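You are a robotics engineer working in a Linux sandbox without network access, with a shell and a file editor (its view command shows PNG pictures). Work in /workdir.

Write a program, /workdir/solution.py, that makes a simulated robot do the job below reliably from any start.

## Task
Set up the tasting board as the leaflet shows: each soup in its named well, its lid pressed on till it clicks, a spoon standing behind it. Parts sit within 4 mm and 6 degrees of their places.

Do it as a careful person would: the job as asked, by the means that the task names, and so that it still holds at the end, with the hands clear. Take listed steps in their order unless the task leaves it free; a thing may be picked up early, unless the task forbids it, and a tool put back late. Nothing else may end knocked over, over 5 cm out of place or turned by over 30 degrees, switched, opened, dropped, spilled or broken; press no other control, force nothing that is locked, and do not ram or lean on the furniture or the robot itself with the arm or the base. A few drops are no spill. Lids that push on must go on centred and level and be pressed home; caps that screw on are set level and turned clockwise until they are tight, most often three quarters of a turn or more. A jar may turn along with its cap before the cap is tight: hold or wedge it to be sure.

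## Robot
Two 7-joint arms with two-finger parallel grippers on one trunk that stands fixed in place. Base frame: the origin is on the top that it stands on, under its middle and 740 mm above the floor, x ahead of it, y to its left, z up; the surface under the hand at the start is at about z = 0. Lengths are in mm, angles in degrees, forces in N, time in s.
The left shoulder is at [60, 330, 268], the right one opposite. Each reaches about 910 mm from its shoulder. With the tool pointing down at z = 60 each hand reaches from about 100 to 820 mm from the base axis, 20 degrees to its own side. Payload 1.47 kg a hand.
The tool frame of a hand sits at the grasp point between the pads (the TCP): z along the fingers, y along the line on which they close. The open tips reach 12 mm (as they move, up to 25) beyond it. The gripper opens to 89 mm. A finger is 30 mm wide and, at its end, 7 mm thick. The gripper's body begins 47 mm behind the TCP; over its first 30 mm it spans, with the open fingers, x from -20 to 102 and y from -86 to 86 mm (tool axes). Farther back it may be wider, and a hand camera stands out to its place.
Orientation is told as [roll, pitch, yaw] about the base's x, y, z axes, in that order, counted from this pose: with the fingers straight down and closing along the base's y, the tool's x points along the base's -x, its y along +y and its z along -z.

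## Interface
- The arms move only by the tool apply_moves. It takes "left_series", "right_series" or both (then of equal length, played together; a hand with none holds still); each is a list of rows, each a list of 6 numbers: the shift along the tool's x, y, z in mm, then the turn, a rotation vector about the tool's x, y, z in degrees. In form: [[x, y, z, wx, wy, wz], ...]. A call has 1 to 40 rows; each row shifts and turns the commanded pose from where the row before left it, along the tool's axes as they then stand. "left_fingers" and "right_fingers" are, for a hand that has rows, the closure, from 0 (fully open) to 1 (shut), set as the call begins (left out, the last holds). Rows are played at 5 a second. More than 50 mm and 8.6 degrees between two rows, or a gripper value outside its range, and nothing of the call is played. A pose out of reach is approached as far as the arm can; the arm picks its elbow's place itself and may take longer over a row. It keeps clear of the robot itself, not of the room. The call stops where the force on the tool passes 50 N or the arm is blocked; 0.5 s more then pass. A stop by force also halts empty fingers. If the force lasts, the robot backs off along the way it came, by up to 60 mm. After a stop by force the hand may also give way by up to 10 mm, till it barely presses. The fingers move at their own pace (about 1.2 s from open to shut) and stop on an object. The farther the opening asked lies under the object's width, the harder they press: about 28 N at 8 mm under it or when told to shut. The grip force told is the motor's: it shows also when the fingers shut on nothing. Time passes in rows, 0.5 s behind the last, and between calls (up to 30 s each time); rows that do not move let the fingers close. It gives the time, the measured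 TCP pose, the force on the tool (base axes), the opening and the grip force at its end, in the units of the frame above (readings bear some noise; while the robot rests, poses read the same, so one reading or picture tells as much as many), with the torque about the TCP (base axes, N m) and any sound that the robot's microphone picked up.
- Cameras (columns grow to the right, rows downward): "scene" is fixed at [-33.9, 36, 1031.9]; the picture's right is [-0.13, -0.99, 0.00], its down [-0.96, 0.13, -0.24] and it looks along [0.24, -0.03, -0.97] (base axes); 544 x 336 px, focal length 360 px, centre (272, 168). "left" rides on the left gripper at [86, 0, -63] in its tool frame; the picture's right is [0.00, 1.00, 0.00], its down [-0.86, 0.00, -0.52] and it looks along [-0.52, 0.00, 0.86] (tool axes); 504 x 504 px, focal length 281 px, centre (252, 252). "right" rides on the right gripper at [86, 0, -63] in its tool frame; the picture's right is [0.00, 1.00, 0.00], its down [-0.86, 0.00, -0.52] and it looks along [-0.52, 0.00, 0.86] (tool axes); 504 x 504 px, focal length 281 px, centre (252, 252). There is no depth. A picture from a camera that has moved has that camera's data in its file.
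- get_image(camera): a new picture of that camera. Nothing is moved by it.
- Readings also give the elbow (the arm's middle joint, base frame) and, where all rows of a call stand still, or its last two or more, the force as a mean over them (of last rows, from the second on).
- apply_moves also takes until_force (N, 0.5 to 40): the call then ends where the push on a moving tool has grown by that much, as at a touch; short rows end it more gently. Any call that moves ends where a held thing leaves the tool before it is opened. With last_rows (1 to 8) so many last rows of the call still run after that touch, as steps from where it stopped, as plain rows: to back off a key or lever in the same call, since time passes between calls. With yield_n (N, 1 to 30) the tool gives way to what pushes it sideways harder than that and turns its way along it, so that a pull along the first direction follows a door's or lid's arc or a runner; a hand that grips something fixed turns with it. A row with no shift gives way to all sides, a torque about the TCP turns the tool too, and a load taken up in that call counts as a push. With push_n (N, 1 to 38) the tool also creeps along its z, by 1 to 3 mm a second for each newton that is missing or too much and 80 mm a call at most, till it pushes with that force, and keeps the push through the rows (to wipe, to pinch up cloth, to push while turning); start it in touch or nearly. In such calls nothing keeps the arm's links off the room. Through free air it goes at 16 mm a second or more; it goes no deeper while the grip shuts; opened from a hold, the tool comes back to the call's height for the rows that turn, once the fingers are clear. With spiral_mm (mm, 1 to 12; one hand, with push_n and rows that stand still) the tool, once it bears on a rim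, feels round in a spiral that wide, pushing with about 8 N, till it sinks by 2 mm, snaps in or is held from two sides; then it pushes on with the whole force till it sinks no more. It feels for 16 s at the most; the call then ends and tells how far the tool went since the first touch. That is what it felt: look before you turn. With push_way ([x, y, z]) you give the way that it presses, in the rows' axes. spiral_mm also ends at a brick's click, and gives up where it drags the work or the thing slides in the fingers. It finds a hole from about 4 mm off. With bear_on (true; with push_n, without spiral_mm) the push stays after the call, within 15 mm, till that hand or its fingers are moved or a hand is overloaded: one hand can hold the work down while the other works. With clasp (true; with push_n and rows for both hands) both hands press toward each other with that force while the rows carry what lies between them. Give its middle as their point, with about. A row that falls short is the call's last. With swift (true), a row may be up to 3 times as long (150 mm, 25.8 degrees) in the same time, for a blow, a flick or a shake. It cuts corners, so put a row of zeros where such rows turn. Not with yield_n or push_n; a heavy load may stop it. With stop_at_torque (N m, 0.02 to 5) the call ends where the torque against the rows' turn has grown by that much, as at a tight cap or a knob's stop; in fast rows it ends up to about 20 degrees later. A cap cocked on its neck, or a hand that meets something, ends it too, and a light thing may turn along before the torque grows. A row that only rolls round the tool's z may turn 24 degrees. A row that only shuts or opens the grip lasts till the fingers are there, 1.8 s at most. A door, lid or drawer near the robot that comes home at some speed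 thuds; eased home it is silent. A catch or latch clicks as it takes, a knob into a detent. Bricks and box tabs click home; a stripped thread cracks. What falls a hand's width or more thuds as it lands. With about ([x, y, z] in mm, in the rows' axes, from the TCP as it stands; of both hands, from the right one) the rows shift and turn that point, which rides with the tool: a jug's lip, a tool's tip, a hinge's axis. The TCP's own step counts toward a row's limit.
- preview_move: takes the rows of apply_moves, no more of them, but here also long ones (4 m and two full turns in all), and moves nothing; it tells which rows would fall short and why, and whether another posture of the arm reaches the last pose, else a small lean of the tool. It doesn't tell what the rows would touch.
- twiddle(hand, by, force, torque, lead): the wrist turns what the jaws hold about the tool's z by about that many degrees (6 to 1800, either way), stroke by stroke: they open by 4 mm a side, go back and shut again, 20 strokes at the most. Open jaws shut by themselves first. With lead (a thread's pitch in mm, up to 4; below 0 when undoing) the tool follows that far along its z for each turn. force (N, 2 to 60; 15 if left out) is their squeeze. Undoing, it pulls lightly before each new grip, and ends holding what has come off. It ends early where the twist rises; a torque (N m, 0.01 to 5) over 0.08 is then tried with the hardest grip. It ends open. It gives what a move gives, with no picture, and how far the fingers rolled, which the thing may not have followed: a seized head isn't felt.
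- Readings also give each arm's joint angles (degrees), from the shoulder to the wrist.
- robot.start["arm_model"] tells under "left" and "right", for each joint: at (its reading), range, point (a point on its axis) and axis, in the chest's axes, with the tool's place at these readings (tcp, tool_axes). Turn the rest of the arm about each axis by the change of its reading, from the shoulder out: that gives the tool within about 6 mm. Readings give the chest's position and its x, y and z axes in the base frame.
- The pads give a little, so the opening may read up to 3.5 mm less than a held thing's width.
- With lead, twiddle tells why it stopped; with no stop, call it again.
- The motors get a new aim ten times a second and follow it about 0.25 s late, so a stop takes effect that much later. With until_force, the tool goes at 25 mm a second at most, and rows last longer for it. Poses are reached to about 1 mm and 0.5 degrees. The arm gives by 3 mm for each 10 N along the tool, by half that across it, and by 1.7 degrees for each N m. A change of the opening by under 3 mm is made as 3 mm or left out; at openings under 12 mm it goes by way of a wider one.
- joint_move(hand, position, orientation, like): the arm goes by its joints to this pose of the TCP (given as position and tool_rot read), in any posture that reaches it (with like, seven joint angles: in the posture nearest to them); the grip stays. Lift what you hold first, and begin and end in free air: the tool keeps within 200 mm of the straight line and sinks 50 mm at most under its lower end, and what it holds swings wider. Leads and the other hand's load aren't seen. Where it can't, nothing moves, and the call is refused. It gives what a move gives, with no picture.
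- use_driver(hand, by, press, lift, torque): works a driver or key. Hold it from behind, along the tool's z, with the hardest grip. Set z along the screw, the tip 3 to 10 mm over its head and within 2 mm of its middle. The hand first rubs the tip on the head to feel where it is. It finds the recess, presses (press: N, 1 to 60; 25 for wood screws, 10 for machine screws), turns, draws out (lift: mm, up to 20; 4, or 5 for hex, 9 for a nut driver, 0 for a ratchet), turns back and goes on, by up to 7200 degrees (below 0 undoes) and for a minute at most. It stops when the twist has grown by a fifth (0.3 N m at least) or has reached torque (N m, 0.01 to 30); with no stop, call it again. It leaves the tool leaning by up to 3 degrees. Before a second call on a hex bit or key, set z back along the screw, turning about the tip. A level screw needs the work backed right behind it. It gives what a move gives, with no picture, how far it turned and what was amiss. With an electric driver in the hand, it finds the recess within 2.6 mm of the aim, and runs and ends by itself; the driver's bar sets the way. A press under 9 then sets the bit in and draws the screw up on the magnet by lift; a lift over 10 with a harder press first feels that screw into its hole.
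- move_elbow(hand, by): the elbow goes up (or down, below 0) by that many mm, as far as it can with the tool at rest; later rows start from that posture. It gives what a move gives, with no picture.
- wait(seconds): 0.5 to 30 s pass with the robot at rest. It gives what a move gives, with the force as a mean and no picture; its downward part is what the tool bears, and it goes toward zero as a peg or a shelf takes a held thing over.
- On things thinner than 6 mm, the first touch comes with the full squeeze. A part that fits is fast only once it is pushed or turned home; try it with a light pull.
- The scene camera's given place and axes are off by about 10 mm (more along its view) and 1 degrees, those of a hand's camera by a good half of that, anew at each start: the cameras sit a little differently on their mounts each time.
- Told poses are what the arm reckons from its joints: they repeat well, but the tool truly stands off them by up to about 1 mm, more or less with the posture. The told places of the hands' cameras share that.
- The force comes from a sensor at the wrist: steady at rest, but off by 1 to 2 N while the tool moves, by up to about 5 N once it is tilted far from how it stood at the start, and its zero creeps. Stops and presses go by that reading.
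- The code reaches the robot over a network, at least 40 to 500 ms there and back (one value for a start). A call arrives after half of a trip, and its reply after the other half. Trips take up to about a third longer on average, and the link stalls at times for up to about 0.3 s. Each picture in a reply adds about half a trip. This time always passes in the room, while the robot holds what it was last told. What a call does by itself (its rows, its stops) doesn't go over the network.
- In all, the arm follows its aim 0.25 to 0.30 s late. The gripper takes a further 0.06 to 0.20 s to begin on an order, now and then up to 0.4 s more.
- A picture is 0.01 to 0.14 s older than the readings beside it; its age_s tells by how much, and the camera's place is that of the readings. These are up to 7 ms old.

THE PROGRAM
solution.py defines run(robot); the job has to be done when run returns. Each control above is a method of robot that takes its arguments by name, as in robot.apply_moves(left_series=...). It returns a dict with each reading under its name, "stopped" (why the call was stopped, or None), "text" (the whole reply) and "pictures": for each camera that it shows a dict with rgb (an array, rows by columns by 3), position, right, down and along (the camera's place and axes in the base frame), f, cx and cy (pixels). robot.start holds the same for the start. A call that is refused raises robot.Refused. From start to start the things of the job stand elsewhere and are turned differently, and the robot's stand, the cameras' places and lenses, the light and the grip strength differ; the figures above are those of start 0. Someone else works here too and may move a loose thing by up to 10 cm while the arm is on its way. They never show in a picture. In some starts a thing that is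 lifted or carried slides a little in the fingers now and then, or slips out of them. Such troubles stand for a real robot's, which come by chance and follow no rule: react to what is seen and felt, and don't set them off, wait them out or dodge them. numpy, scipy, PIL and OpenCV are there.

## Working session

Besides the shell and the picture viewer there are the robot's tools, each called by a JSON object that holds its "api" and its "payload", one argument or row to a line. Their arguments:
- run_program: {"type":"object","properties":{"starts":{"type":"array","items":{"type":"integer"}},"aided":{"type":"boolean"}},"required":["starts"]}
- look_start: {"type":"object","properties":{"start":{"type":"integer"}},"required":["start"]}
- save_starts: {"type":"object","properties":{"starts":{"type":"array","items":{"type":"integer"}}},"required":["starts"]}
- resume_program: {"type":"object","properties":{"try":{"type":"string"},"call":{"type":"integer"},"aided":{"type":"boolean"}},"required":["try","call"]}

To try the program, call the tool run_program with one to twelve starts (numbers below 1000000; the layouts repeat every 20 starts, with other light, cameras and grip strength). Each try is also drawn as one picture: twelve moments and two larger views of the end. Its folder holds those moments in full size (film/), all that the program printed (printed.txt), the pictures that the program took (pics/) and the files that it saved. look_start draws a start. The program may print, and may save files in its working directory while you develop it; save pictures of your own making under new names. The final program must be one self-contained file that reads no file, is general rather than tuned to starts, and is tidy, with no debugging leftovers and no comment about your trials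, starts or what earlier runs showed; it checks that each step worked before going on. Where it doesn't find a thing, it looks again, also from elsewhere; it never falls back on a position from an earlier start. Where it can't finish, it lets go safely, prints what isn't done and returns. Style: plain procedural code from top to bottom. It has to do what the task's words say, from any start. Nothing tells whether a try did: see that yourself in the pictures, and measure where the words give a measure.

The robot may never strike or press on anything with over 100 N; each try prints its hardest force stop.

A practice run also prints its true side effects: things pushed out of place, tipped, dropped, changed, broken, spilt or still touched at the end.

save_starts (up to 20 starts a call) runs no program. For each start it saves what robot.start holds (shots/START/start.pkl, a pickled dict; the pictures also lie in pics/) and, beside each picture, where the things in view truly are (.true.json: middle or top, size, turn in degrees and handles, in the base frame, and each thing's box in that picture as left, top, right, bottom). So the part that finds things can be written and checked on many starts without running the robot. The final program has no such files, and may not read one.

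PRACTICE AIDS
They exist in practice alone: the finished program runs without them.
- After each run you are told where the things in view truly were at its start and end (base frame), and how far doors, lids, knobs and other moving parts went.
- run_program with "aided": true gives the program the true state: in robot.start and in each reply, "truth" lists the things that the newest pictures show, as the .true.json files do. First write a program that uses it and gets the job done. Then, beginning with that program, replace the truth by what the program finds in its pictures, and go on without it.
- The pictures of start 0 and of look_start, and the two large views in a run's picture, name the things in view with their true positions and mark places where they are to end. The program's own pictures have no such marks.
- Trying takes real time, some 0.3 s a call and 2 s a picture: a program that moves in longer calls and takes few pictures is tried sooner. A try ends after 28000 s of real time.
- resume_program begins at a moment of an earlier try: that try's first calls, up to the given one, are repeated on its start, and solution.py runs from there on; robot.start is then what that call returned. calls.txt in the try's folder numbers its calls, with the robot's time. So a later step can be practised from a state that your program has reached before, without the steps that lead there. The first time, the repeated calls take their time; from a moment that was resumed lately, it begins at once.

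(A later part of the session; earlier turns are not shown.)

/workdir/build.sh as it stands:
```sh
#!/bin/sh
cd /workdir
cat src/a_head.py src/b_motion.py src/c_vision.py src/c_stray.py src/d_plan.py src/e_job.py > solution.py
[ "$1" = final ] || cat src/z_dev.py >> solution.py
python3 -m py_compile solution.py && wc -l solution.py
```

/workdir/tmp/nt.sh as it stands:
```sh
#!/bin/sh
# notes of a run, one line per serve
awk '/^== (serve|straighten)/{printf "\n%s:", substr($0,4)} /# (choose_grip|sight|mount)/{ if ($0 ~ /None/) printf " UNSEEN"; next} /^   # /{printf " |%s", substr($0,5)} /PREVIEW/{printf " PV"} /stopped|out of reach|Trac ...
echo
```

{"api": "resume_program", "payload": {
  "try": "016_start10",
  "call": 207,
  "aided": true
}}

```text
start 10: the program ran to its end; ended at 1806 s after 774 calls; force stops 1, the hardest at 50 N; side effects: none; picture: runs/035_start10/film.png
truly, at the start (base frame, mm): tomato soup sample middle [162.0, 59.0, 23.0], turned -99.0 degrees; split pea soup sample middle [366.0, 377.0, 23.0], turned 85.0 degrees; corn soup sample middle [130.0, 207.0, 23.0], turned -89.0 degrees; black bean soup sample middle [223.0, 299.0, 23.0], turned -40.0 degrees; tasting spoon middle [492.0, -234.0, 52.0], turned -80.0 degrees; tasting spoon middle [499.0, -277.0, 52.0], turned -80.0 degrees; tasting spoon middle [506.0, -321.0, 52.0], turned -80.0 degrees; tasting spoon middle [514.0, -364.0, 52.0], turned -80.0 degrees; dome lid middle [238.0, -239.0, 9.0], turned 112.0 degrees; dome lid middle [169.0, -329.0, 9.0], turned 103.0 degrees; dome lid middle [392.0, -260.0, 9.0], turned 77.0 degrees; dome lid middle [303.0, -373.0, 9.0], turned 58.0 degrees; leaflet middle [600.0, 21.0, 133.0], turned -88.0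 degrees; tasting board middle [369.0, -8.0, 12.0], turned -90.0 degrees; napkin carton middle [683.0, 292.0, 58.0], turned -92.0 degrees; spoon block middle [503.0, -299.0, 11.0], turned -80.0 degrees
truly, at the end (base frame, mm): tomato soup sample middle [368.0, 113.0, 32.0], turned -99.0 degrees; split pea soup sample middle [369.0, 33.0, 32.0], turned 85.0 degrees; corn soup sample middle [369.0, -47.0, 32.0], turned -90.0 degrees; black bean soup sample middle [368.0, -127.0, 32.0], turned -55.0 degrees; tasting spoon middle [419.0, 34.0, 55.0], turned -86.0 degrees; tasting spoon middle [420.0, -47.0, 55.0], turned -92.0 degrees; tasting spoon middle [419.0, -128.0, 55.0], turned -90.0 degrees; tasting spoon middle [419.0, 112.0, 55.0], turned -90.0 degrees; dome lid middle [369.0, -47.0, 57.0], turned 141.0 degrees; dome lid middle [368.0, -127.0, 57.0], turned -178.0 degrees; dome lid middle [369.0, 33.0, 57.0], turned 78.0 degrees; dome lid middle [368.0, 113.0, 57.0], turned 57.0 degrees; tasting board middle [369.0, -8.0, 12.0], turned -90.0 degrees; leaflet middle [605.0, 21.0, 133.0], turned -88.0 degrees; spoon block middle [503.0, -299.0, 11.0], turned -80.0 degrees; spoon carton middle [683.0, -308.0, 58.0], turned -88.0 degrees
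elbow 411 done 12 {}
```

```bash
cd /workdir && cat tmp/nt2.sh; cat tmp/lg.sh; grep -n -i -E "force on the tool|leant|blocked|passed|stopped" runs/035_start10/log.txt | cut -c1-420 | head; grep -E "^==|LET GO|fallen grip|TRUE|STUCK" runs/035_start10/log.txt | cut -c1-130 | tr '\n' ';' | cut -c1-5000
```

```text
#!/bin/sh
sh /workdir/tmp/nt.sh $1 5000 | sed 's/| located [^|]*| located/| loc/g; s/| mark [^|]*//g; s/(\[/[/g; s/\])/]/g; s/\. / /g; s/\.\]/]/g' | cut -c1-${2:-900}
#!/bin/sh
# lg.sh run from to : compact log excerpt
awk -v a="$2" -v b="$3" 'index($0,a){p=1} index($0,b)&&p&&!index($0,a){exit} p' $1/log.txt | sed 's/np.float64//g; s/ q \[[^]]*\]//; s/ apply//; s/array//g; s/  */ /g; s/; the commanded pose is now the measured one//; s/_fingers//' | cut -c1-${4:-200}
182:150 l apply {'until_force': 3} [415.9, 294.9, 32.8] [0.2, 13.0, -66.0] F [1.0, -0.9, 3.2] w 0.0 q [-82, -66, 96, 140, 65, 66, 80] t 632.2 ['stopped in row 3 (left hand): the force on the tool passed its limit at 50 N (the readings are from after the stop); the commanded pose is now the measured one']
== serve spoon 120;== fetch spoon 120;== deliver right spoon 120;   # LET GO;== hunt spoon 120;   # TRUE [(array([ 1.3, -1.6,  0.8]), 90)];== lift_fallen spoon 120;   # fallen grip left [480.4  89.2  26.9 -10.   93. ] -101.81;== hunt spoon 120;   # TRUE [(array([ 0.4, -0.4,  0.5]), 90)];== lift_fallen spoon 120;   # fallen grip left [482.3  70.4  25.    0.   93.3] -91.43;== hunt spoon 120;   # TRUE [(array([ 0.3, -0.7,  0.2]), 90)];== lift_fallen spoon 120;   # fallen grip right [482.4  70.7  25.    0.  -86.5] 92.22;== hunt spoon 120;   # TRUE [(array([ 1.1, -1.4,  1. ]), 90)];== lift_fallen spoon 120;   # fallen grip right [480.6  89.   26.7  10.  -86.9] 101.47;== hunt spoon 120;   # TRUE [(array([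 1.6, -1.2,  0.2]), 90)];== lift_fallen spoon 120;   # fallen grip left [481.   89.6  27.2  10.  274.2] 102.78;== put_aside left;== hunt spoon 120;   # TRUE [(array([ 0.8, -0.1,  0.4]), 90)];== lift_fallen spoon 120;   # fallen grip left [419.5 288.4  25.    0.  294.8] 92.45;== put_aside left;== hunt spoon 120;   # TRUE [(array([ 0.4, -0.2,  1.8]), 90)];== lift_fallen spoon 120;   # fallen grip left [415.1 335.6  24.    0.  120.1] -91.26;== put_aside left;== hunt spoon 120;   # TRUE [(array([0.5, 0.1, 0.9]), 90)];== lift_fallen spoon 120;   # fallen grip left [438.  380.   24.6  60.  157. ] -31.44;== deliver left spoon 120;== set_spoon left 120;== serve spoon 40;== fetch spoon 40;== deliver right spoon 40;   # LET GO;== hunt spoon 40;   # TRUE [(array([ 1. , -1.8, -0.9]), 71)];== lift_fallen spoon 40;   # fallen grip left [459.2  42.6  41.5  10.  152.9] -59.56;== put_aside left;== hunt spoon 40;   # TRUE [(array([ 0.5, -1.7, -0.5]), 90)];== lift_fallen spoon 40;   # fallen grip left [ 235.6 -252.5   25.5   60.   106.6] -29.33;== deliver left spoon 40;== set_spoon left 40;== serve spoon -40;== fetch spoon -40;== deliver right spoon -40;   # LET GO;== hunt spoon -40;   # TRUE [(array([ 1.5, -0.7, -0.1]), 90)];== lift_fallen spoon -40;   # fallen grip left [467.9 -27.8  28.6  20.  128.3] -73.25;== hunt spoon -40;   # TRUE [(array([ 1.2, -0.7, -0.6]), 90)];== lift_fallen spoon -40;   # fallen grip right [ 468.   -27.5   28.6   20.  -231.1] -75.21;== hunt spoon -40;   # TRUE [(array([ 1.4, -0.9,  0.3]), 90)];== lift_fallen spoon -40;   # fallen grip right [465.5 -24.5  25.    0.  -52. ] 92.88;== put_aside right;== hunt spoon -40;   # TRUE [(array([ 0.8, -2. ,  1.6]), 90)];== lift_fallen spoon -40;   # fallen grip right [ 379.3 -383.8   24.2    0.  -249.8] -91.53;== put_aside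 right;== hunt spoon -40;   # TRUE [(array([ 0.5, -0.7,  1. ]), 90)];== lift_fallen spoon -40;   # fallen grip right [ 378.1 -413.3   24.5   60.  -256.4] -31.76;== deliver right spoon -40;== set_spoon right -40;== serve spoon -120;== fetch spoon -120;== deliver right spoon -120;   # LET GO;== hunt spoon -120;   # TRUE [(array([ 1.2, -1.2,  0.8]), 90)];== lift_fallen spoon -120;   # fallen grip right [ 462.3 -133.2   26.9   10.  -257.8] -81.29;== put_aside right;== hunt spoon -120;   # TRUE [(array([1.4, 0.1, 0.6]), 90)];== lift_fallen spoon -120;   # fallen grip left [201.6  87.7  25.    0.   70.3] 91.99;== put_aside left;== hunt spoon -120;   # TRUE [(array([-0.6,  0.8,  2.1]), 90)];== lift_fallen spoon -120;   # fallen grip right [175.1   0.5  23.5  60.  -70.1] -32.12;== deliver right spoon -120;== set_spoon right -120;== straighten spoon 120;== straighten spoon 40;== straighten spoon -40;== straighten spoon -120;
```

```bash
cd /workdir && sed 's/np.float64//g; s/ q \[[^]]*\]//; s/ apply//; s/array//g; s/  */ /g; s/; the commanded pose is now the measured one//; s/_fingers//' runs/035_start10/log.txt > tmp/l35.txt; grep -n "lift_fallen" tmp/l35.txt | head -8; awk '/== lift_fallen/{p=1;n++} /== hunt/{p=0} p&&n<=6' tmp/l35.txt | cut -c1-190
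```

```text
42:== lift_fallen spoon 120
74:== lift_fallen spoon 120
104:== lift_fallen spoon 120
136:== lift_fallen spoon 120
167:== lift_fallen spoon 120
206:== lift_fallen spoon 120
243:== lift_fallen spoon 120
280:== lift_fallen spoon 120
== lift_fallen spoon 120
31 r [422.9, 84.4, 259.6] [0.1, 0.0, 102.6] F [-0.3, 0.0, -0.4] w 88.9 t 392.2 
32 r joint [349.7, -405.4, 329.9] [0.2, 0.1, -90.0] F [-0.3, -0.2, 0.1] w 88.9 t 397.4 
 # fallen grip left [480.4 89.2 26.9 -10. 93. ] -101.81
34 l {'left': 0.75} [479.5, 88.9, 96.7] [0.3, -9.9, 93.1] F [0.4, -0.1, 0.2] w 22.1 t 401.3 
35 l [480.3, 89.4, 57.3] [0.2, -9.9, 93.1] F [0.6, -0.3, 0.5] w 22.1 t 403.4 
36 l {'until_force': 3} [480.1, 89.0, 35.7] [0.0, -9.9, 93.1] F [0.1, -0.8, 1.4] w 22.1 t 405.1 
37 l {'until_force': 3} [480.3, 88.9, 35.2] [-0.2, -9.8, 93.2] F [0.3, -0.3, 0.2] w 22.1 t 406.3 ['TOUCH']
38 l [480.1, 88.8, 36.3] [-0.2, -9.8, 93.1] F [0.6, -0.7, 0.5] w 22.1 t 407.2 
39 l {'left': 0.75} [480.1, 88.8, 36.2] [-0.2, -9.8, 93.1] F [0.5, -0.6, 0.6] w 22.1 t 408.1 
40 l {'left': 0.66} [479.9, 88.6, 36.3] [-0.3, -9.8, 93.1] F [-0.1, -0.7, 1.0] w 29.9 t 409.4 
41 l [480.3, 89.2, 180.6] [-0.2, -9.8, 93.2] F [1.0, 0.1, 0.2] w 29.9 t 411.5 
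== lift_fallen spoon 120
 # fallen grip left [482.3 70.4 25. 0. 93.3] -91.43
59 l {'left': 0.75} [481.7, 70.5, 94.5] [0.0, -0.2, 93.2] F [0.5, -0.2, 0.3] w 22.9 t 449.8 
60 l [482.5, 70.3, 55.2] [0.0, -0.2, 93.2] F [0.2, 0.1, 0.5] w 22.9 t 451.9 
61 l {'until_force': 3} [482.3, 70.3, 34.1] [-0.2, -0.1, 93.2] F [-0.7, 0.3, 2.0] w 22.9 t 453.6 
62 l {'until_force': 3} [482.2, 70.2, 33.1] [-0.1, -0.2, 93.2] F [0.2, 0.1, 0.4] w 22.9 t 454.8 ['TOUCH']
63 l [482.0, 70.6, 34.6] [0.0, -0.2, 93.2] F [0.5, 0.0, 0.2] w 22.9 t 455.7 
64 l {'left': 0.75} [481.9, 70.6, 34.5] [0.0, -0.2, 93.2] F [0.4, -0.1, 0.3] w 22.9 t 456.6 
65 l {'left': 0.66} [481.9, 70.4, 34.7] [-0.1, -0.2, 93.2] F [0.3, -0.4, 1.1] w 29.6 t 457.8 
66 l [482.3, 71.0, 180.8] [0.0, -0.1, 93.2] F [0.6, -0.2, 0.0] w 29.6 t 459.9 
== lift_fallen spoon 120
83 l [422.6, 83.2, 261.1] [-0.1, -0.1, 21.7] F [0.5, -0.4, 0.7] w 88.9 t 496.0 
84 l joint [349.6, 394.4, 330.0] [0.1, 0.0, 89.9] F [0.6, -0.1, 0.0] w 88.9 t 499.2 
 # fallen grip right [482.4 70.7 25. 0. -86.5] 92.22
86 r {'right': 0.75} [483.4, 71.3, 95.6] [0.0, -0.1, -86.5] F [-0.4, 0.3, 0.3] w 22.4 t 503.7 
87 r [483.1, 71.1, 55.8] [0.0, -0.1, -86.6] F [-0.2, 0.2, 0.4] w 22.4 t 505.6 
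88 r {'until_force': 3} [483.6, 70.6, 33.8] [0.0, -0.1, -86.6] F [-0.3, 0.1, 0.2] w 22.4 t 507.3 
89 r {'until_force': 3} [483.1, 70.6, 33.0] [0.3, 0.0, -86.6] F [-0.4, 0.1, -0.2] w 22.4 t 508.6 ['TOUCH']
90 r [483.3, 70.9, 34.1] [0.3, 0.0, -86.6] F [-0.5, 0.1, 0.0] w 22.4 t 509.6 
91 r {'right': 0.75} [483.2, 70.8, 33.9] [0.3, 0.0, -86.6] F [-0.6, 0.0, -0.1] w 22.4 t 510.5 
92 r {'right': 0.66} [483.1, 71.0, 34.2] [0.4, 0.0, -86.5] F [-1.1, 0.1, 0.3] w 30.4 t 511.8 
93 r [482.6, 70.5, 180.1] [0.3, 0.0, -86.6] F [-0.1, 0.0, 0.0] w 30.4 t 513.9 
== lift_fallen spoon 120
 # fallen grip right [480.6 89. 26.7 10. -86.9] 101.47
111 r {'right': 0.75} [481.9, 89.7, 97.0] [0.2, 9.9, -86.8] F [-0.3, 0.6, 0.9] w 22.4 t 552.6 
112 r [481.5, 89.7, 56.5] [0.2, 9.8, -86.8] F [-0.7, 0.5, 0.7] w 22.4 t 554.5 
113 r {'until_force': 3} [481.0, 89.3, 34.8] [0.2, 9.9, -86.8] F [-0.5, 0.5, 0.9] w 22.4 t 556.2 
114 r {'until_force': 3} [480.9, 89.2, 28.9] [0.2, 9.9, -86.8] F [-0.4, 0.4, 0.7] w 22.4 t 558.1 ['TOUCH']
115 r [480.9, 89.4, 29.9] [0.2, 9.9, -86.8] F [-0.6, 0.4, 0.7] w 22.4 t 559.0 
116 r {'right': 1.0} [481.3, 90.0, 32.0] [0.4, 10.0, -86.8] F [-0.7, 1.1, 3.6] w 0.0 t 560.5 
117 r {'right': 0.75} [480.6, 88.9, 30.1] [0.4, 10.0, -86.7] F [-0.7, 0.5, 0.9] w 22.1 t 561.8 
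118 r {'right': 0.66} [480.5, 89.0, 30.2] [0.5, 9.9, -86.7] F [-1.0, 0.6, 1.2] w 29.9 t 563.1 
119 r [480.1, 88.4, 180.4] [0.4, 10.0, -86.7] F [-0.3, 0.3, 0.8] w 29.9 t 565.5 
== lift_fallen spoon 120
136 r [423.0, 84.3, 259.8] [0.3, -0.2, -7.3] F [-0.1, -0.1, -0.2] w 88.9 t 601.8 
137 r joint [349.5, -405.8, 329.8] [0.1, -0.1, -90.1] F [-0.5, -0.3, 0.5] w 88.9 t 604.3 
 # fallen grip left [481. 89.6 27.2 10. 274.2] 102.78
139 l {'left': 0.75} [479.0, 89.2, 96.5] [-0.3, 10.1, -86.1] F [0.8, -0.3, 0.5] w 21.6 t 611.4 
140 l [479.5, 89.9, 56.7] [-0.2, 10.1, -86.2] F [0.8, -0.6, 0.4] w 21.6 t 613.3 
141 l {'until_force': 3} [481.0, 89.5, 34.9] [-0.2, 10.1, -86.2] F [0.6, -0.3, 0.5] w 21.6 t 615.0 
142 l {'until_force': 3} [481.0, 89.7, 28.4] [-0.2, 10.1, -86.1] F [-0.2, -0.7, 0.5] w 21.6 t 616.9 ['TOUCH']
143 l [480.3, 89.5, 29.5] [-0.2, 10.1, -86.2] F [0.5, -0.8, 0.6] w 21.6 t 617.8 
144 l {'left': 1.0} [480.4, 89.6, 29.7] [-0.2, 10.1, -86.2] F [0.6, -0.7, 1.1] w 5.2 t 619.3 
145 l [492.8, 86.4, 49.9] [-0.2, 10.1, -86.1] F [0.3, -0.3, 0.7] w 5.2 t 621.0 
146 l [492.5, 86.5, 87.9] [-0.2, 10.1, -86.2] F [0.3, -0.4, 0.0] w 5.2 t 622.7 
== put_aside left
148 l [413.9, 294.9, 90.6] [0.1, 13.1, -66.0] F [0.6, -0.5, 0.6] w 5.2 t 627.8 
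149 l {'until_force': 3} [415.2, 294.8, 38.8] [0.1, 13.1, -66.0] F [0.2, -0.3, 0.3] w 5.2 t 630.7 
150 l {'until_force': 3} [415.9, 294.9, 32.8] [0.2, 13.0, -66.0] F [1.0, -0.9, 3.2] w 0.0 t 632.2 ['stopped in row 3 (left hand): the force on the tool passed its limit at 50 N (the readings
151 l {'left': 0.66} [414.8, 295.0, 31.8] [0.2, 13.0, -66.0] F [0.7, -0.4, 0.3] w 29.9 t 633.6 
152 l {'left': 0.66} [414.8, 294.9, 31.9] [0.2, 13.0, -66.0] F [0.8, -0.5, 0.3] w 29.9 t 634.5 
153 l [415.0, 294.4, 178.9] [-0.1, 13.1, -66.0] F [0.4, -0.6, 0.2] w 29.9 t 636.6 
== lift_fallen spoon 120
 # fallen grip left [419.5 288.4 25. 0. 294.8] 92.45
171 l {'left': 0.75} [418.7, 288.4, 93.9] [0.0, 0.2, -65.3] F [0.4, -0.5, 0.7] w 22.4 t 667.6 
172 l [418.4, 288.3, 53.6] [0.0, 0.1, -65.3] F [0.3, -0.6, 0.7] w 22.4 t 669.5 
173 l {'until_force': 3} [419.6, 288.4, 31.7] [0.0, 0.2, -65.3] F [0.0, -0.4, 0.9] w 22.4 t 671.2 
174 l {'until_force': 3} [419.4, 288.3, 25.4] [0.0, 0.1, -65.3] F [0.5, -0.4, 1.1] w 22.4 t 673.0 ['TOUCH']
175 l [419.4, 288.2, 26.4] [0.0, 0.2, -65.3] F [0.0, -0.2, 0.8] w 22.4 t 674.0 
176 l {'left': 1.0} [419.3, 288.1, 26.3] [0.0, 0.2, -65.3] F [0.2, -0.3, 0.8] w 6.0 t 675.5 
177 l [423.5, 299.3, 46.0] [0.0, 0.2, -65.3] F [0.3, -0.2, 0.5] w 6.0 t 677.2 
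178 l [423.5, 299.7, 85.3] [0.0, 0.2, -65.3] F [0.2, -0.1, 0.3] w 6.0 t 678.9 
== put_aside left
180 l [414.5, 334.1, 90.0] [-0.1, 2.7, -59.4] F [0.1, -0.3, 0.9] w 6.0 t 681.6 
181 l {'until_force': 3} [415.1, 334.6, 35.6] [0.0, 2.6, -59.5] F [0.2, -0.4, 0.6] w 6.0 t 684.6 
182 l {'until_force': 3} [416.0, 334.6, 27.7] [0.0, 2.6, -59.4] F [0.3, -0.1, 1.3] w 6.0 t 686.1 ['TOUCH']
183 l {'left': 0.66} [416.0, 334.6, 27.6] [0.0, 2.6, -59.4] F [0.5, -0.4, 0.9] w 29.9 t 687.4 
184 l {'left': 0.66} [415.2, 334.4, 27.8] [0.0, 2.6, -59.4] F [0.3, -0.3, 0.7] w 29.9 t 688.3 
185 l [415.2, 335.2, 181.0] [0.0, 2.6, -59.4] F [0.4, -0.5, 0.3] w 29.9 t 690.7 
```

```bash
cd /workdir && ./build.sh && rm -rf src_v4 && cp -r src src_v4
```

```text
1499 solution.py
```

{"api": "run_program", "payload": {
  "starts": [2,7,8,11,12,13],
  "aided": true
}}

```text
start 2: the program ran to its end; ended at 646 s after 427 calls; force stops 0; side effects: none; picture: runs/036_start2/film.png
truly, at the start (base frame, mm): tomato soup sample middle [380.0, 260.0, 23.0], turned 103.0 degrees; split pea soup sample middle [150.0, 219.0, 23.0], turned -96.0 degrees; corn soup sample middle [191.0, 363.0, 23.0], turned -23.0 degrees; black bean soup sample middle [257.0, 242.0, 23.0], turned -71.0 degrees; tasting spoon middle [452.0, -209.0, 52.0], turned -67.0 degrees; tasting spoon middle [469.0, -249.0, 52.0], turned -67.0 degrees; tasting spoon middle [486.0, -290.0, 52.0], turned -67.0 degrees; tasting spoon middle [503.0, -331.0, 52.0], turned -67.0 degrees; dome lid middle [197.0, -110.0, 9.0], turned -84.0 degrees; dome lid middle [262.0, -264.0, 9.0], turned 62.0 degrees; dome lid middle [356.0, -210.0, 9.0], turned 69.0 degrees; dome lid middle [370.0, -342.0, 9.0], turned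 62.0 degrees; tasting board middle [369.0, 42.0, 12.0], turned -90.0 degrees; leaflet middle [618.0, 52.0, 133.0], turned -92.0 degrees; spoon block middle [477.0, -270.0, 11.0], turned -67.0 degrees; napkin carton middle [683.0, 342.0, 58.0], turned -92.0 degrees
truly, at the end (base frame, mm): tomato soup sample middle [368.0, 163.0, 32.0], turned 103.0 degrees; split pea soup sample middle [369.0, 83.0, 32.0], turned -108.0 degrees; corn soup sample middle [368.0, 3.0, 32.0], turned -80.0 degrees; black bean soup sample middle [369.0, -77.0, 32.0], turned -71.0 degrees; tasting spoon middle [418.0, 162.0, 55.0], turned -90.0 degrees; tasting spoon middle [418.0, 82.0, 55.0], turned -89.0 degrees; tasting spoon middle [418.0, -78.0, 55.0], turned -89.0 degrees; dome lid middle [368.0, 163.0, 57.0], turned -84.0 degrees; dome lid middle [369.0, -77.0, 57.0], turned 103.0 degrees; dome lid middle [368.0, 3.0, 57.0], turned 24.0 degrees; dome lid middle [369.0, 83.0, 57.0], turned 62.0 degrees; spoon block middle [477.0, -270.0, 11.0], turned -67.0 degrees; napkin carton middle [677.0, 462.0, 58.0], turned -92.0 degrees; spoon carton middle [677.0, -378.0, 58.0], turned -89.0 degrees; spoon carton middle [677.0, -318.0, 58.0], turned -92.0 degrees; napkin carton middle [677.0, 402.0, 58.0], turned -88.0 degrees
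elbow 357 done 12 {}

start 7: the program ran to its end; ended at 824 s after 445 calls; force stops 1, the hardest at 50 N; side effects: none; picture: runs/036_start7/film.png
truly, at the start (base frame, mm): tomato soup sample middle [216.0, 283.0, 23.0], turned -92.0 degrees; split pea soup sample middle [202.0, -17.0, 23.0], turned -46.0 degrees; corn soup sample middle [360.0, 258.0, 23.0], turned -37.0 degrees; black bean soup sample middle [455.0, 291.0, 23.0], turned 171.0 degrees; tasting spoon middle [504.0, -210.0, 52.0], turned -85.0 degrees; tasting spoon middle [508.0, -254.0, 52.0], turned -85.0 degrees; tasting spoon middle [512.0, -297.0, 52.0], turned -85.0 degrees; tasting spoon middle [516.0, -341.0, 52.0], turned -85.0 degrees; dome lid middle [277.0, -171.0, 9.0], turned 71.0 degrees; dome lid middle [284.0, -274.0, 9.0], turned 69.0 degrees; dome lid middle [401.0, -270.0, 9.0], turned 87.0 degrees; dome lid middle [369.0, -376.0, 9.0], turned 159.0 degrees; spoon block middle [510.0, -275.0, 11.0], turned -85.0 degrees; tasting board middle [419.0, -8.0, 12.0], turned -90.0 degrees; leaflet middle [663.0, -24.0, 133.0], turned -92.0 degrees; napkin carton middle [733.0, 292.0, 58.0], turned -92.0 degrees
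truly, at the end (base frame, mm): tomato soup sample middle [416.0, 113.0, 32.0], turned -33.0 degrees; split pea soup sample middle [416.0, 32.0, 32.0], turned -47.0 degrees; corn soup sample middle [417.0, -47.0, 32.0], turned -41.0 degrees; black bean soup sample middle [418.0, -127.0, 32.0], turned 171.0 degrees; tasting spoon middle [465.0, 112.0, 55.0], turned -89.0 degrees; tasting spoon middle [466.0, 32.0, 55.0], turned -90.0 degrees; tasting spoon middle [466.0, -48.0, 55.0], turned -89.0 degrees; tasting spoon middle [467.0, -127.0, 55.0], turned -90.0 degrees; dome lid middle [416.0, 32.0, 57.0], turned 26.0 degrees; dome lid middle [418.0, -127.0, 57.0], turned 160.0 degrees; dome lid middle [417.0, -47.0, 57.0], turned 42.0 degrees; dome lid middle [416.0, 113.0, 57.0], turned 157.0 degrees; spoon block middle [510.0, -275.0, 11.0], turned -85.0 degrees
elbow 348 done 12 {}

start 8: the program ran to its end; ended at 584 s after 351 calls; force stops 0; side effects: none; picture: runs/036_start8/film.png
truly, at the start (base frame, mm): tomato soup sample middle [219.0, 148.0, 23.0], turned -96.0 degrees; split pea soup sample middle [279.0, 486.0, 23.0], turned 144.0 degrees; corn soup sample middle [357.0, 335.0, 23.0], turned -116.0 degrees; black bean soup sample middle [195.0, 238.0, 23.0], turned -28.0 degrees; tasting spoon middle [636.0, -140.0, 52.0], turned -115.0 degrees; tasting spoon middle [618.0, -180.0, 52.0], turned -115.0 degrees; tasting spoon middle [600.0, -220.0, 52.0], turned -115.0 degrees; tasting spoon middle [582.0, -260.0, 52.0], turned -115.0 degrees; dome lid middle [195.0, -90.0, 9.0], turned 74.0 degrees; dome lid middle [196.0, -174.0, 9.0], turned 78.0 degrees; dome lid middle [432.0, -131.0, 9.0], turned 126.0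 degrees; dome lid middle [324.0, -257.0, 9.0], turned 12.0 degrees; leaflet middle [616.0, 133.0, 133.0], turned -89.0 degrees; tasting board middle [419.0, 92.0, 12.0], turned -90.0 degrees; spoon block middle [609.0, -200.0, 11.0], turned -115.0 degrees
truly, at the end (base frame, mm): tomato soup sample middle [418.0, 213.0, 32.0], turned -55.0 degrees; split pea soup sample middle [419.0, 133.0, 32.0], turned 144.0 degrees; corn soup sample middle [418.0, 53.0, 32.0], turned -115.0 degrees; black bean soup sample middle [418.0, -27.0, 32.0], turned -28.0 degrees; dome lid middle [418.0, -27.0, 57.0], turned 119.0 degrees; dome lid middle [418.0, 53.0, 57.0], turned 130.0 degrees; dome lid middle [419.0, 133.0, 57.0], turned 13.0 degrees; spoon block middle [609.0, -200.0, 11.0], turned -115.0 degrees
elbow 336 done 12 {}

start 11: the program ran to its end; ended at 470 s after 317 calls; force stops 0; side effects: none; picture: runs/036_start11/film.png
truly, at the start (base frame, mm): tomato soup sample middle [369.0, 309.0, 23.0], turned -120.0 degrees; split pea soup sample middle [438.0, 214.0, 23.0], turned 39.0 degrees; corn soup sample middle [474.0, 310.0, 23.0], turned -52.0 degrees; black bean soup sample middle [237.0, 184.0, 23.0], turned 179.0 degrees; tasting spoon middle [472.0, -263.0, 52.0], turned -53.0 degrees; tasting spoon middle [498.0, -298.0, 52.0], turned -53.0 degrees; tasting spoon middle [525.0, -333.0, 52.0], turned -53.0 degrees; tasting spoon middle [551.0, -368.0, 52.0], turned -53.0 degrees; dome lid middle [244.0, -178.0, 9.0], turned 54.0 degrees; dome lid middle [204.0, -327.0, 9.0], turned 74.0 degrees; dome lid middle [343.0, -233.0, 9.0], turned -150.0 degrees; dome lid middle [360.0, -351.0, 9.0], turned 76.0 degrees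; spoon block middle [511.0, -316.0, 11.0], turned -53.0 degrees; leaflet middle [607.0, 20.0, 133.0], turned -93.0 degrees; spoon carton middle [733.0, -308.0, 58.0], turned -88.0 degrees; tasting board middle [419.0, -8.0, 12.0], turned -90.0 degrees
truly, at the end (base frame, mm): tomato soup sample middle [419.0, 113.0, 32.0], turned -94.0 degrees; split pea soup sample middle [419.0, 33.0, 32.0], turned 39.0 degrees; corn soup sample middle [419.0, -47.0, 32.0], turned -52.0 degrees; black bean soup sample middle [419.0, -127.0, 32.0], turned 180.0 degrees; dome lid middle [419.0, 113.0, 57.0], turned 55.0 degrees; dome lid middle [419.0, -127.0, 57.0], turned 112.0 degrees; dome lid middle [419.0, -47.0, 57.0], turned -150.0 degrees; dome lid middle [419.0, 33.0, 57.0], turned 76.0 degrees; spoon block middle [511.0, -316.0, 11.0], turned -53.0 degrees
elbow 375 done 12 {}

start 12: the program ran to its end; ended at 579 s after 330 calls; force stops 0; side effects: none; picture: runs/036_start12/film.png
truly, at the start (base frame, mm): split pea soup sample middle [299.0, 397.0, 23.0], turned 158.0 degrees; corn soup sample middle [254.0, 312.0, 23.0], turned -38.0 degrees; black bean soup sample middle [258.0, 87.0, 23.0], turned 11.0 degrees; tasting spoon middle [450.0, -154.0, 52.0], turned -74.0 degrees; tasting spoon middle [462.0, -197.0, 52.0], turned -74.0 degrees; tasting spoon middle [474.0, -239.0, 52.0], turned -74.0 degrees; tasting spoon middle [486.0, -281.0, 52.0], turned -74.0 degrees; dome lid middle [142.0, -123.0, 9.0], turned 61.0 degrees; dome lid middle [209.0, -260.0, 9.0], turned 48.0 degrees; dome lid middle [367.0, -137.0, 9.0], turned 78.0 degrees; dome lid middle [344.0, -235.0, 9.0], turned 78.0 degrees; leaflet middle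 [562.0, 128.0, 133.0], turned -85.0 degrees; spoon block middle [468.0, -218.0, 11.0], turned -74.0 degrees; tasting board middle [369.0, 92.0, 12.0], turned -90.0 degrees; spoon carton middle [683.0, -208.0, 58.0], turned -88.0 degrees; spoon carton middle [677.0, -268.0, 58.0], turned -91.0 degrees
truly, at the end (base frame, mm): tomato soup sample middle [369.0, 213.0, 32.0], turned -106.0 degrees; split pea soup sample middle [369.0, 133.0, 32.0], turned 158.0 degrees; corn soup sample middle [368.0, 53.0, 32.0], turned -79.0 degrees; black bean soup sample middle [368.0, -27.0, 32.0], turned 57.0 degrees; tasting spoon middle [417.0, 212.0, 55.0], turned -90.0 degrees; tasting spoon middle [418.0, 132.0, 55.0], turned -90.0 degrees; tasting spoon middle [418.0, 53.0, 55.0], turned -90.0 degrees; tasting spoon middle [418.0, -28.0, 55.0], turned -90.0 degrees; dome lid middle [369.0, 133.0, 57.0], turned 104.0 degrees; dome lid middle [368.0, -27.0, 57.0], turned 84.0 degrees; dome lid middle [368.0, 53.0, 57.0], turned 48.0 degrees; dome lid middle [369.0, 213.0, 57.0], turned 78.0 degrees; spoon block middle [468.0, -218.0, 11.0], turned -74.0 degrees; spoon carton middle [677.0, -328.0, 58.0], turned -89.0 degrees; spoon carton middle [677.0, -268.0, 58.0], turned -91.0 degrees; spoon carton middle [683.0, -388.0, 58.0], turned -91.0 degrees
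elbow 350 done 12 {}

start 13: the program ran to its end; ended at 550 s after 345 calls; force stops 0; side effects: none; picture: runs/036_start13/film.png
truly, at the start (base frame, mm): tomato soup sample middle [261.0, 197.0, 23.0], turned 114.0 degrees; split pea soup sample middle [425.0, 493.0, 23.0], turned 21.0 degrees; corn soup sample middle [294.0, 441.0, 23.0], turned -63.0 degrees; tasting spoon middle [471.0, -29.0, 52.0], turned -89.0 degrees; tasting spoon middle [472.0, -73.0, 52.0], turned -89.0 degrees; tasting spoon middle [473.0, -117.0, 52.0], turned -89.0 degrees; tasting spoon middle [473.0, -161.0, 52.0], turned -89.0 degrees; dome lid middle [186.0, 47.0, 9.0], turned 89.0 degrees; dome lid middle [242.0, -156.0, 9.0], turned 92.0 degrees; dome lid middle [295.0, -33.0, 9.0], turned 120.0 degrees; dome lid middle [385.0, -87.0, 9.0], turned 94.0 degrees; leaflet middle [654.0, 187.0, 133.0], turned -84.0 degrees; tasting board middle [419.0, 192.0, 12.0], turned -90.0 degrees; spoon block middle [472.0, -95.0, 11.0], turned -89.0 degrees; napkin carton middle [733.0, 492.0, 58.0], turned -92.0 degrees; napkin carton middle [727.0, 552.0, 58.0], turned -88.0 degrees
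truly, at the end (base frame, mm): tomato soup sample middle [419.0, 312.0, 32.0], turned 173.0 degrees; split pea soup sample middle [419.0, 233.0, 32.0], turned -5.0 degrees; corn soup sample middle [419.0, 153.0, 32.0], turned -59.0 degrees; black bean soup sample middle [418.0, 73.0, 32.0], turned -31.0 degrees; tasting spoon middle [468.0, 232.0, 55.0], turned -90.0 degrees; tasting spoon middle [469.0, 152.0, 55.0], turned -90.0 degrees; tasting spoon middle [469.0, 72.0, 55.0], turned -90.0 degrees; tasting spoon middle [468.0, 310.0, 55.0], turned -90.0 degrees; dome lid middle [419.0, 233.0, 57.0], turned 88.0 degrees; dome lid middle [419.0, 153.0, 57.0], turned 94.0 degrees; dome lid middle [419.0, 312.0, 57.0], turned 120.0 degrees; dome lid middle [418.0, 73.0, 57.0], turned 18.0 degrees; spoon block middle [473.0, -95.0, 11.0], turned -90.0 degrees
elbow 250 done 12 {}
```

```bash
cd /workdir && for s in 2 7 8 11 12 13; do echo "-- $s"; grep -E "^== (hunt|lift|put_aside|straighten)|# stance|STUCK|BOARD|TRUE|fallen grip|passed its|leant" runs/036_start$s/log.txt | sed 's/np.float64//g; s/array//g; s/  */ /g; s/== straighten spoon/\n  S/; s/ # stance//' | cut -c1-330 | tr '\n' ' ' | sed 's/  S/\n  S/g' | cut -c1-900; echo; done
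```

```text
-- 2
== hunt cup 40  # TRUE [(([-0.2, -1.6, -3.6]), 0)] == hunt cup 40  # TRUE [(([-1.5, -1.1, -4.1]), 0)]  
  S 120  [ 0.6 -0.5] 7.91 ['T0 Y8[-1.0, 0.0]']  [-0.1 -0.5] -1.8 ['T1 Y0[-2.0, 0.0]']  
  S 40  [ 0.3 -0.9] 0.3 ['T0 Y1[-1.0, 0.0]']  
  S -40  [ 7.1 -3.2] -1.48 ['T8 Y0[4.0, -2.0]']  [6.9 0.1] -1.27 ['T7 Y0[4.0, 0.0]']  [ 0.2 -3.9] -0.55 ['T4 Y-1[-2.0, -2.0]']  [7.1 1. ] -0.9 ['T7 Y0[4.0, 1.0]']  [ 7.2 -1.1] -0.19 ['T7 Y1[4.0, 0.0]']  [-0.5 3.9] 0.54 ['T5 Y1[-2.0, 4.0]']  
  S -120  [ 0.6 -0.9] -0.15 ['T0 Y1[-1.0, 0.0]'] 

-- 7
243 r apply [458.8, 33.8, 106.9] [-0.1, 0.2, -89.7] F [-0.3, 0.9, 2.5] w 1.6 q [18, 24, 26, 110, -13, 50, -39] t 430.1 ['stopped in row 4 (right hand): the force on the tool passed its limit at 50 N (the readings are from after the stop); the commanded pose is now the measured one'] == hunt spoon 40  # TRUE [(([ 1.6, -0.4, -0.2]), 90)] == lift_fallen spoon 40  # fallen grip left [520. 35.2 27.2 10. 114.6] -79.6 == put_aside left == hunt spoon 40  # TRUE [(([ 0.3, -1. , -0.5]), 90)] == lift_fallen spoon 40  # fallen grip left [232.9 -88.6 25.5 60. 112.2] -31.13  
  S 120  [ 0.5 -0.4] 0.78 ['T0 Y1[-2.0, 0.0]']  
  S 40  [ 1.8 -5. ] 137.38 ['T7 Y138[1.0, -3.0]']  [-6.1 7.5] 43.69 ['T10 Y45[-6.0, 5.0]']  [0.6 6.6] 5.95 ['T7 Y7[-1.0, 4.0]']  [-2. 7.] 7.36 ['T7 Y8[-3.0, 4.0]']  [-2.5 -0.1] 9.57 ['T3 Y9[-4.0, -1.0]']  [ 0.7 -0.1] 0.13 ['T0 Y0[-1.0, -1.0]']  
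  S -40  [ 0.3 -0.2] 9.97 ['T0 Y11[-1.0, 0.0]']  [ 0.5 -0.6] -0.99 ['T0 Y1[-1.0, -1.0]']  
  S -120  [0.8 0. ] 0.58 ['T0 Y0[0.0, 0.0]'] 

-- 8
== hunt cup 120  # TRUE [(([-1.6, -0.3, -4.6]), 0)]  
  S 120  [ 1. -2.7] 1.74 ['T0 Y0[-1.0, 0.0]']  
  S 40  [ 0.6 -1.5] -0.64 ['T0 Y0[-2.0, 0.0]']  
  S -40  [0.6 5.4] -0.09 ['T7 Y1[-2.0, 5.0]']  [ 0.8 -0.8] 0.2 ['T0 Y1[-1.0, 0.0]']  
  S -120  [ 0.4 -0.5] -0.58 ['T0 Y0[-1.0, 0.0]'] 

-- 11
 
  S 120  [0.9 0. ] 0.41 ['T0 Y0[-1.0, 0.0]']  
  S 40  [ 1. -3.1] -1.09 ['T3 Y0[-1.0, -2.0]']  
  S -40  [ 0.9 -0.4] 0.64 ['T0 Y0[-1.0, 0.0]']  
  S -120  [ 1.4 -3.2] -0.15 ['T3 Y-1[0.0, -2.0]'] 

-- 12
 
  S 120  [-0.1 -0. ] 1.48 ['T0 Y0[-2.0, -1.0]']  
  S 40  [-0.1 -0. ] 2.53 ['T0 Y0[-1.0, -1.0]']  
  S -40  [ 0.8 -0.2] 0.64 ['T0 Y0[-1.0, 0.0]']  
  S -120  [0.1 4.3] -0.19 ['T5 Y-1[-2.0, 3.0]']  [0.9 0. ] 0.22 ['T0 Y0[-1.0, -1.0]'] 

-- 13
== hunt cup 40  # TRUE [(([ 0.5, 0.1, -5.4]), 0)]  
  S 120  [ 0.1 -2.2] 0.17 ['T2 Y0[-1.0, -2.0]']  
  S 40  [ 0.9 -0.5] -0.66 ['T0 Y0[-1.0, 0.0]']  
  S -40  [ 0.9 -0.6] -0.7 ['T0 Y0[0.0, 0.0]']  
  S -120  [ 1.3 -0.5] -0.88 ['T0 Y0[0.0, 0.0]'] 
```

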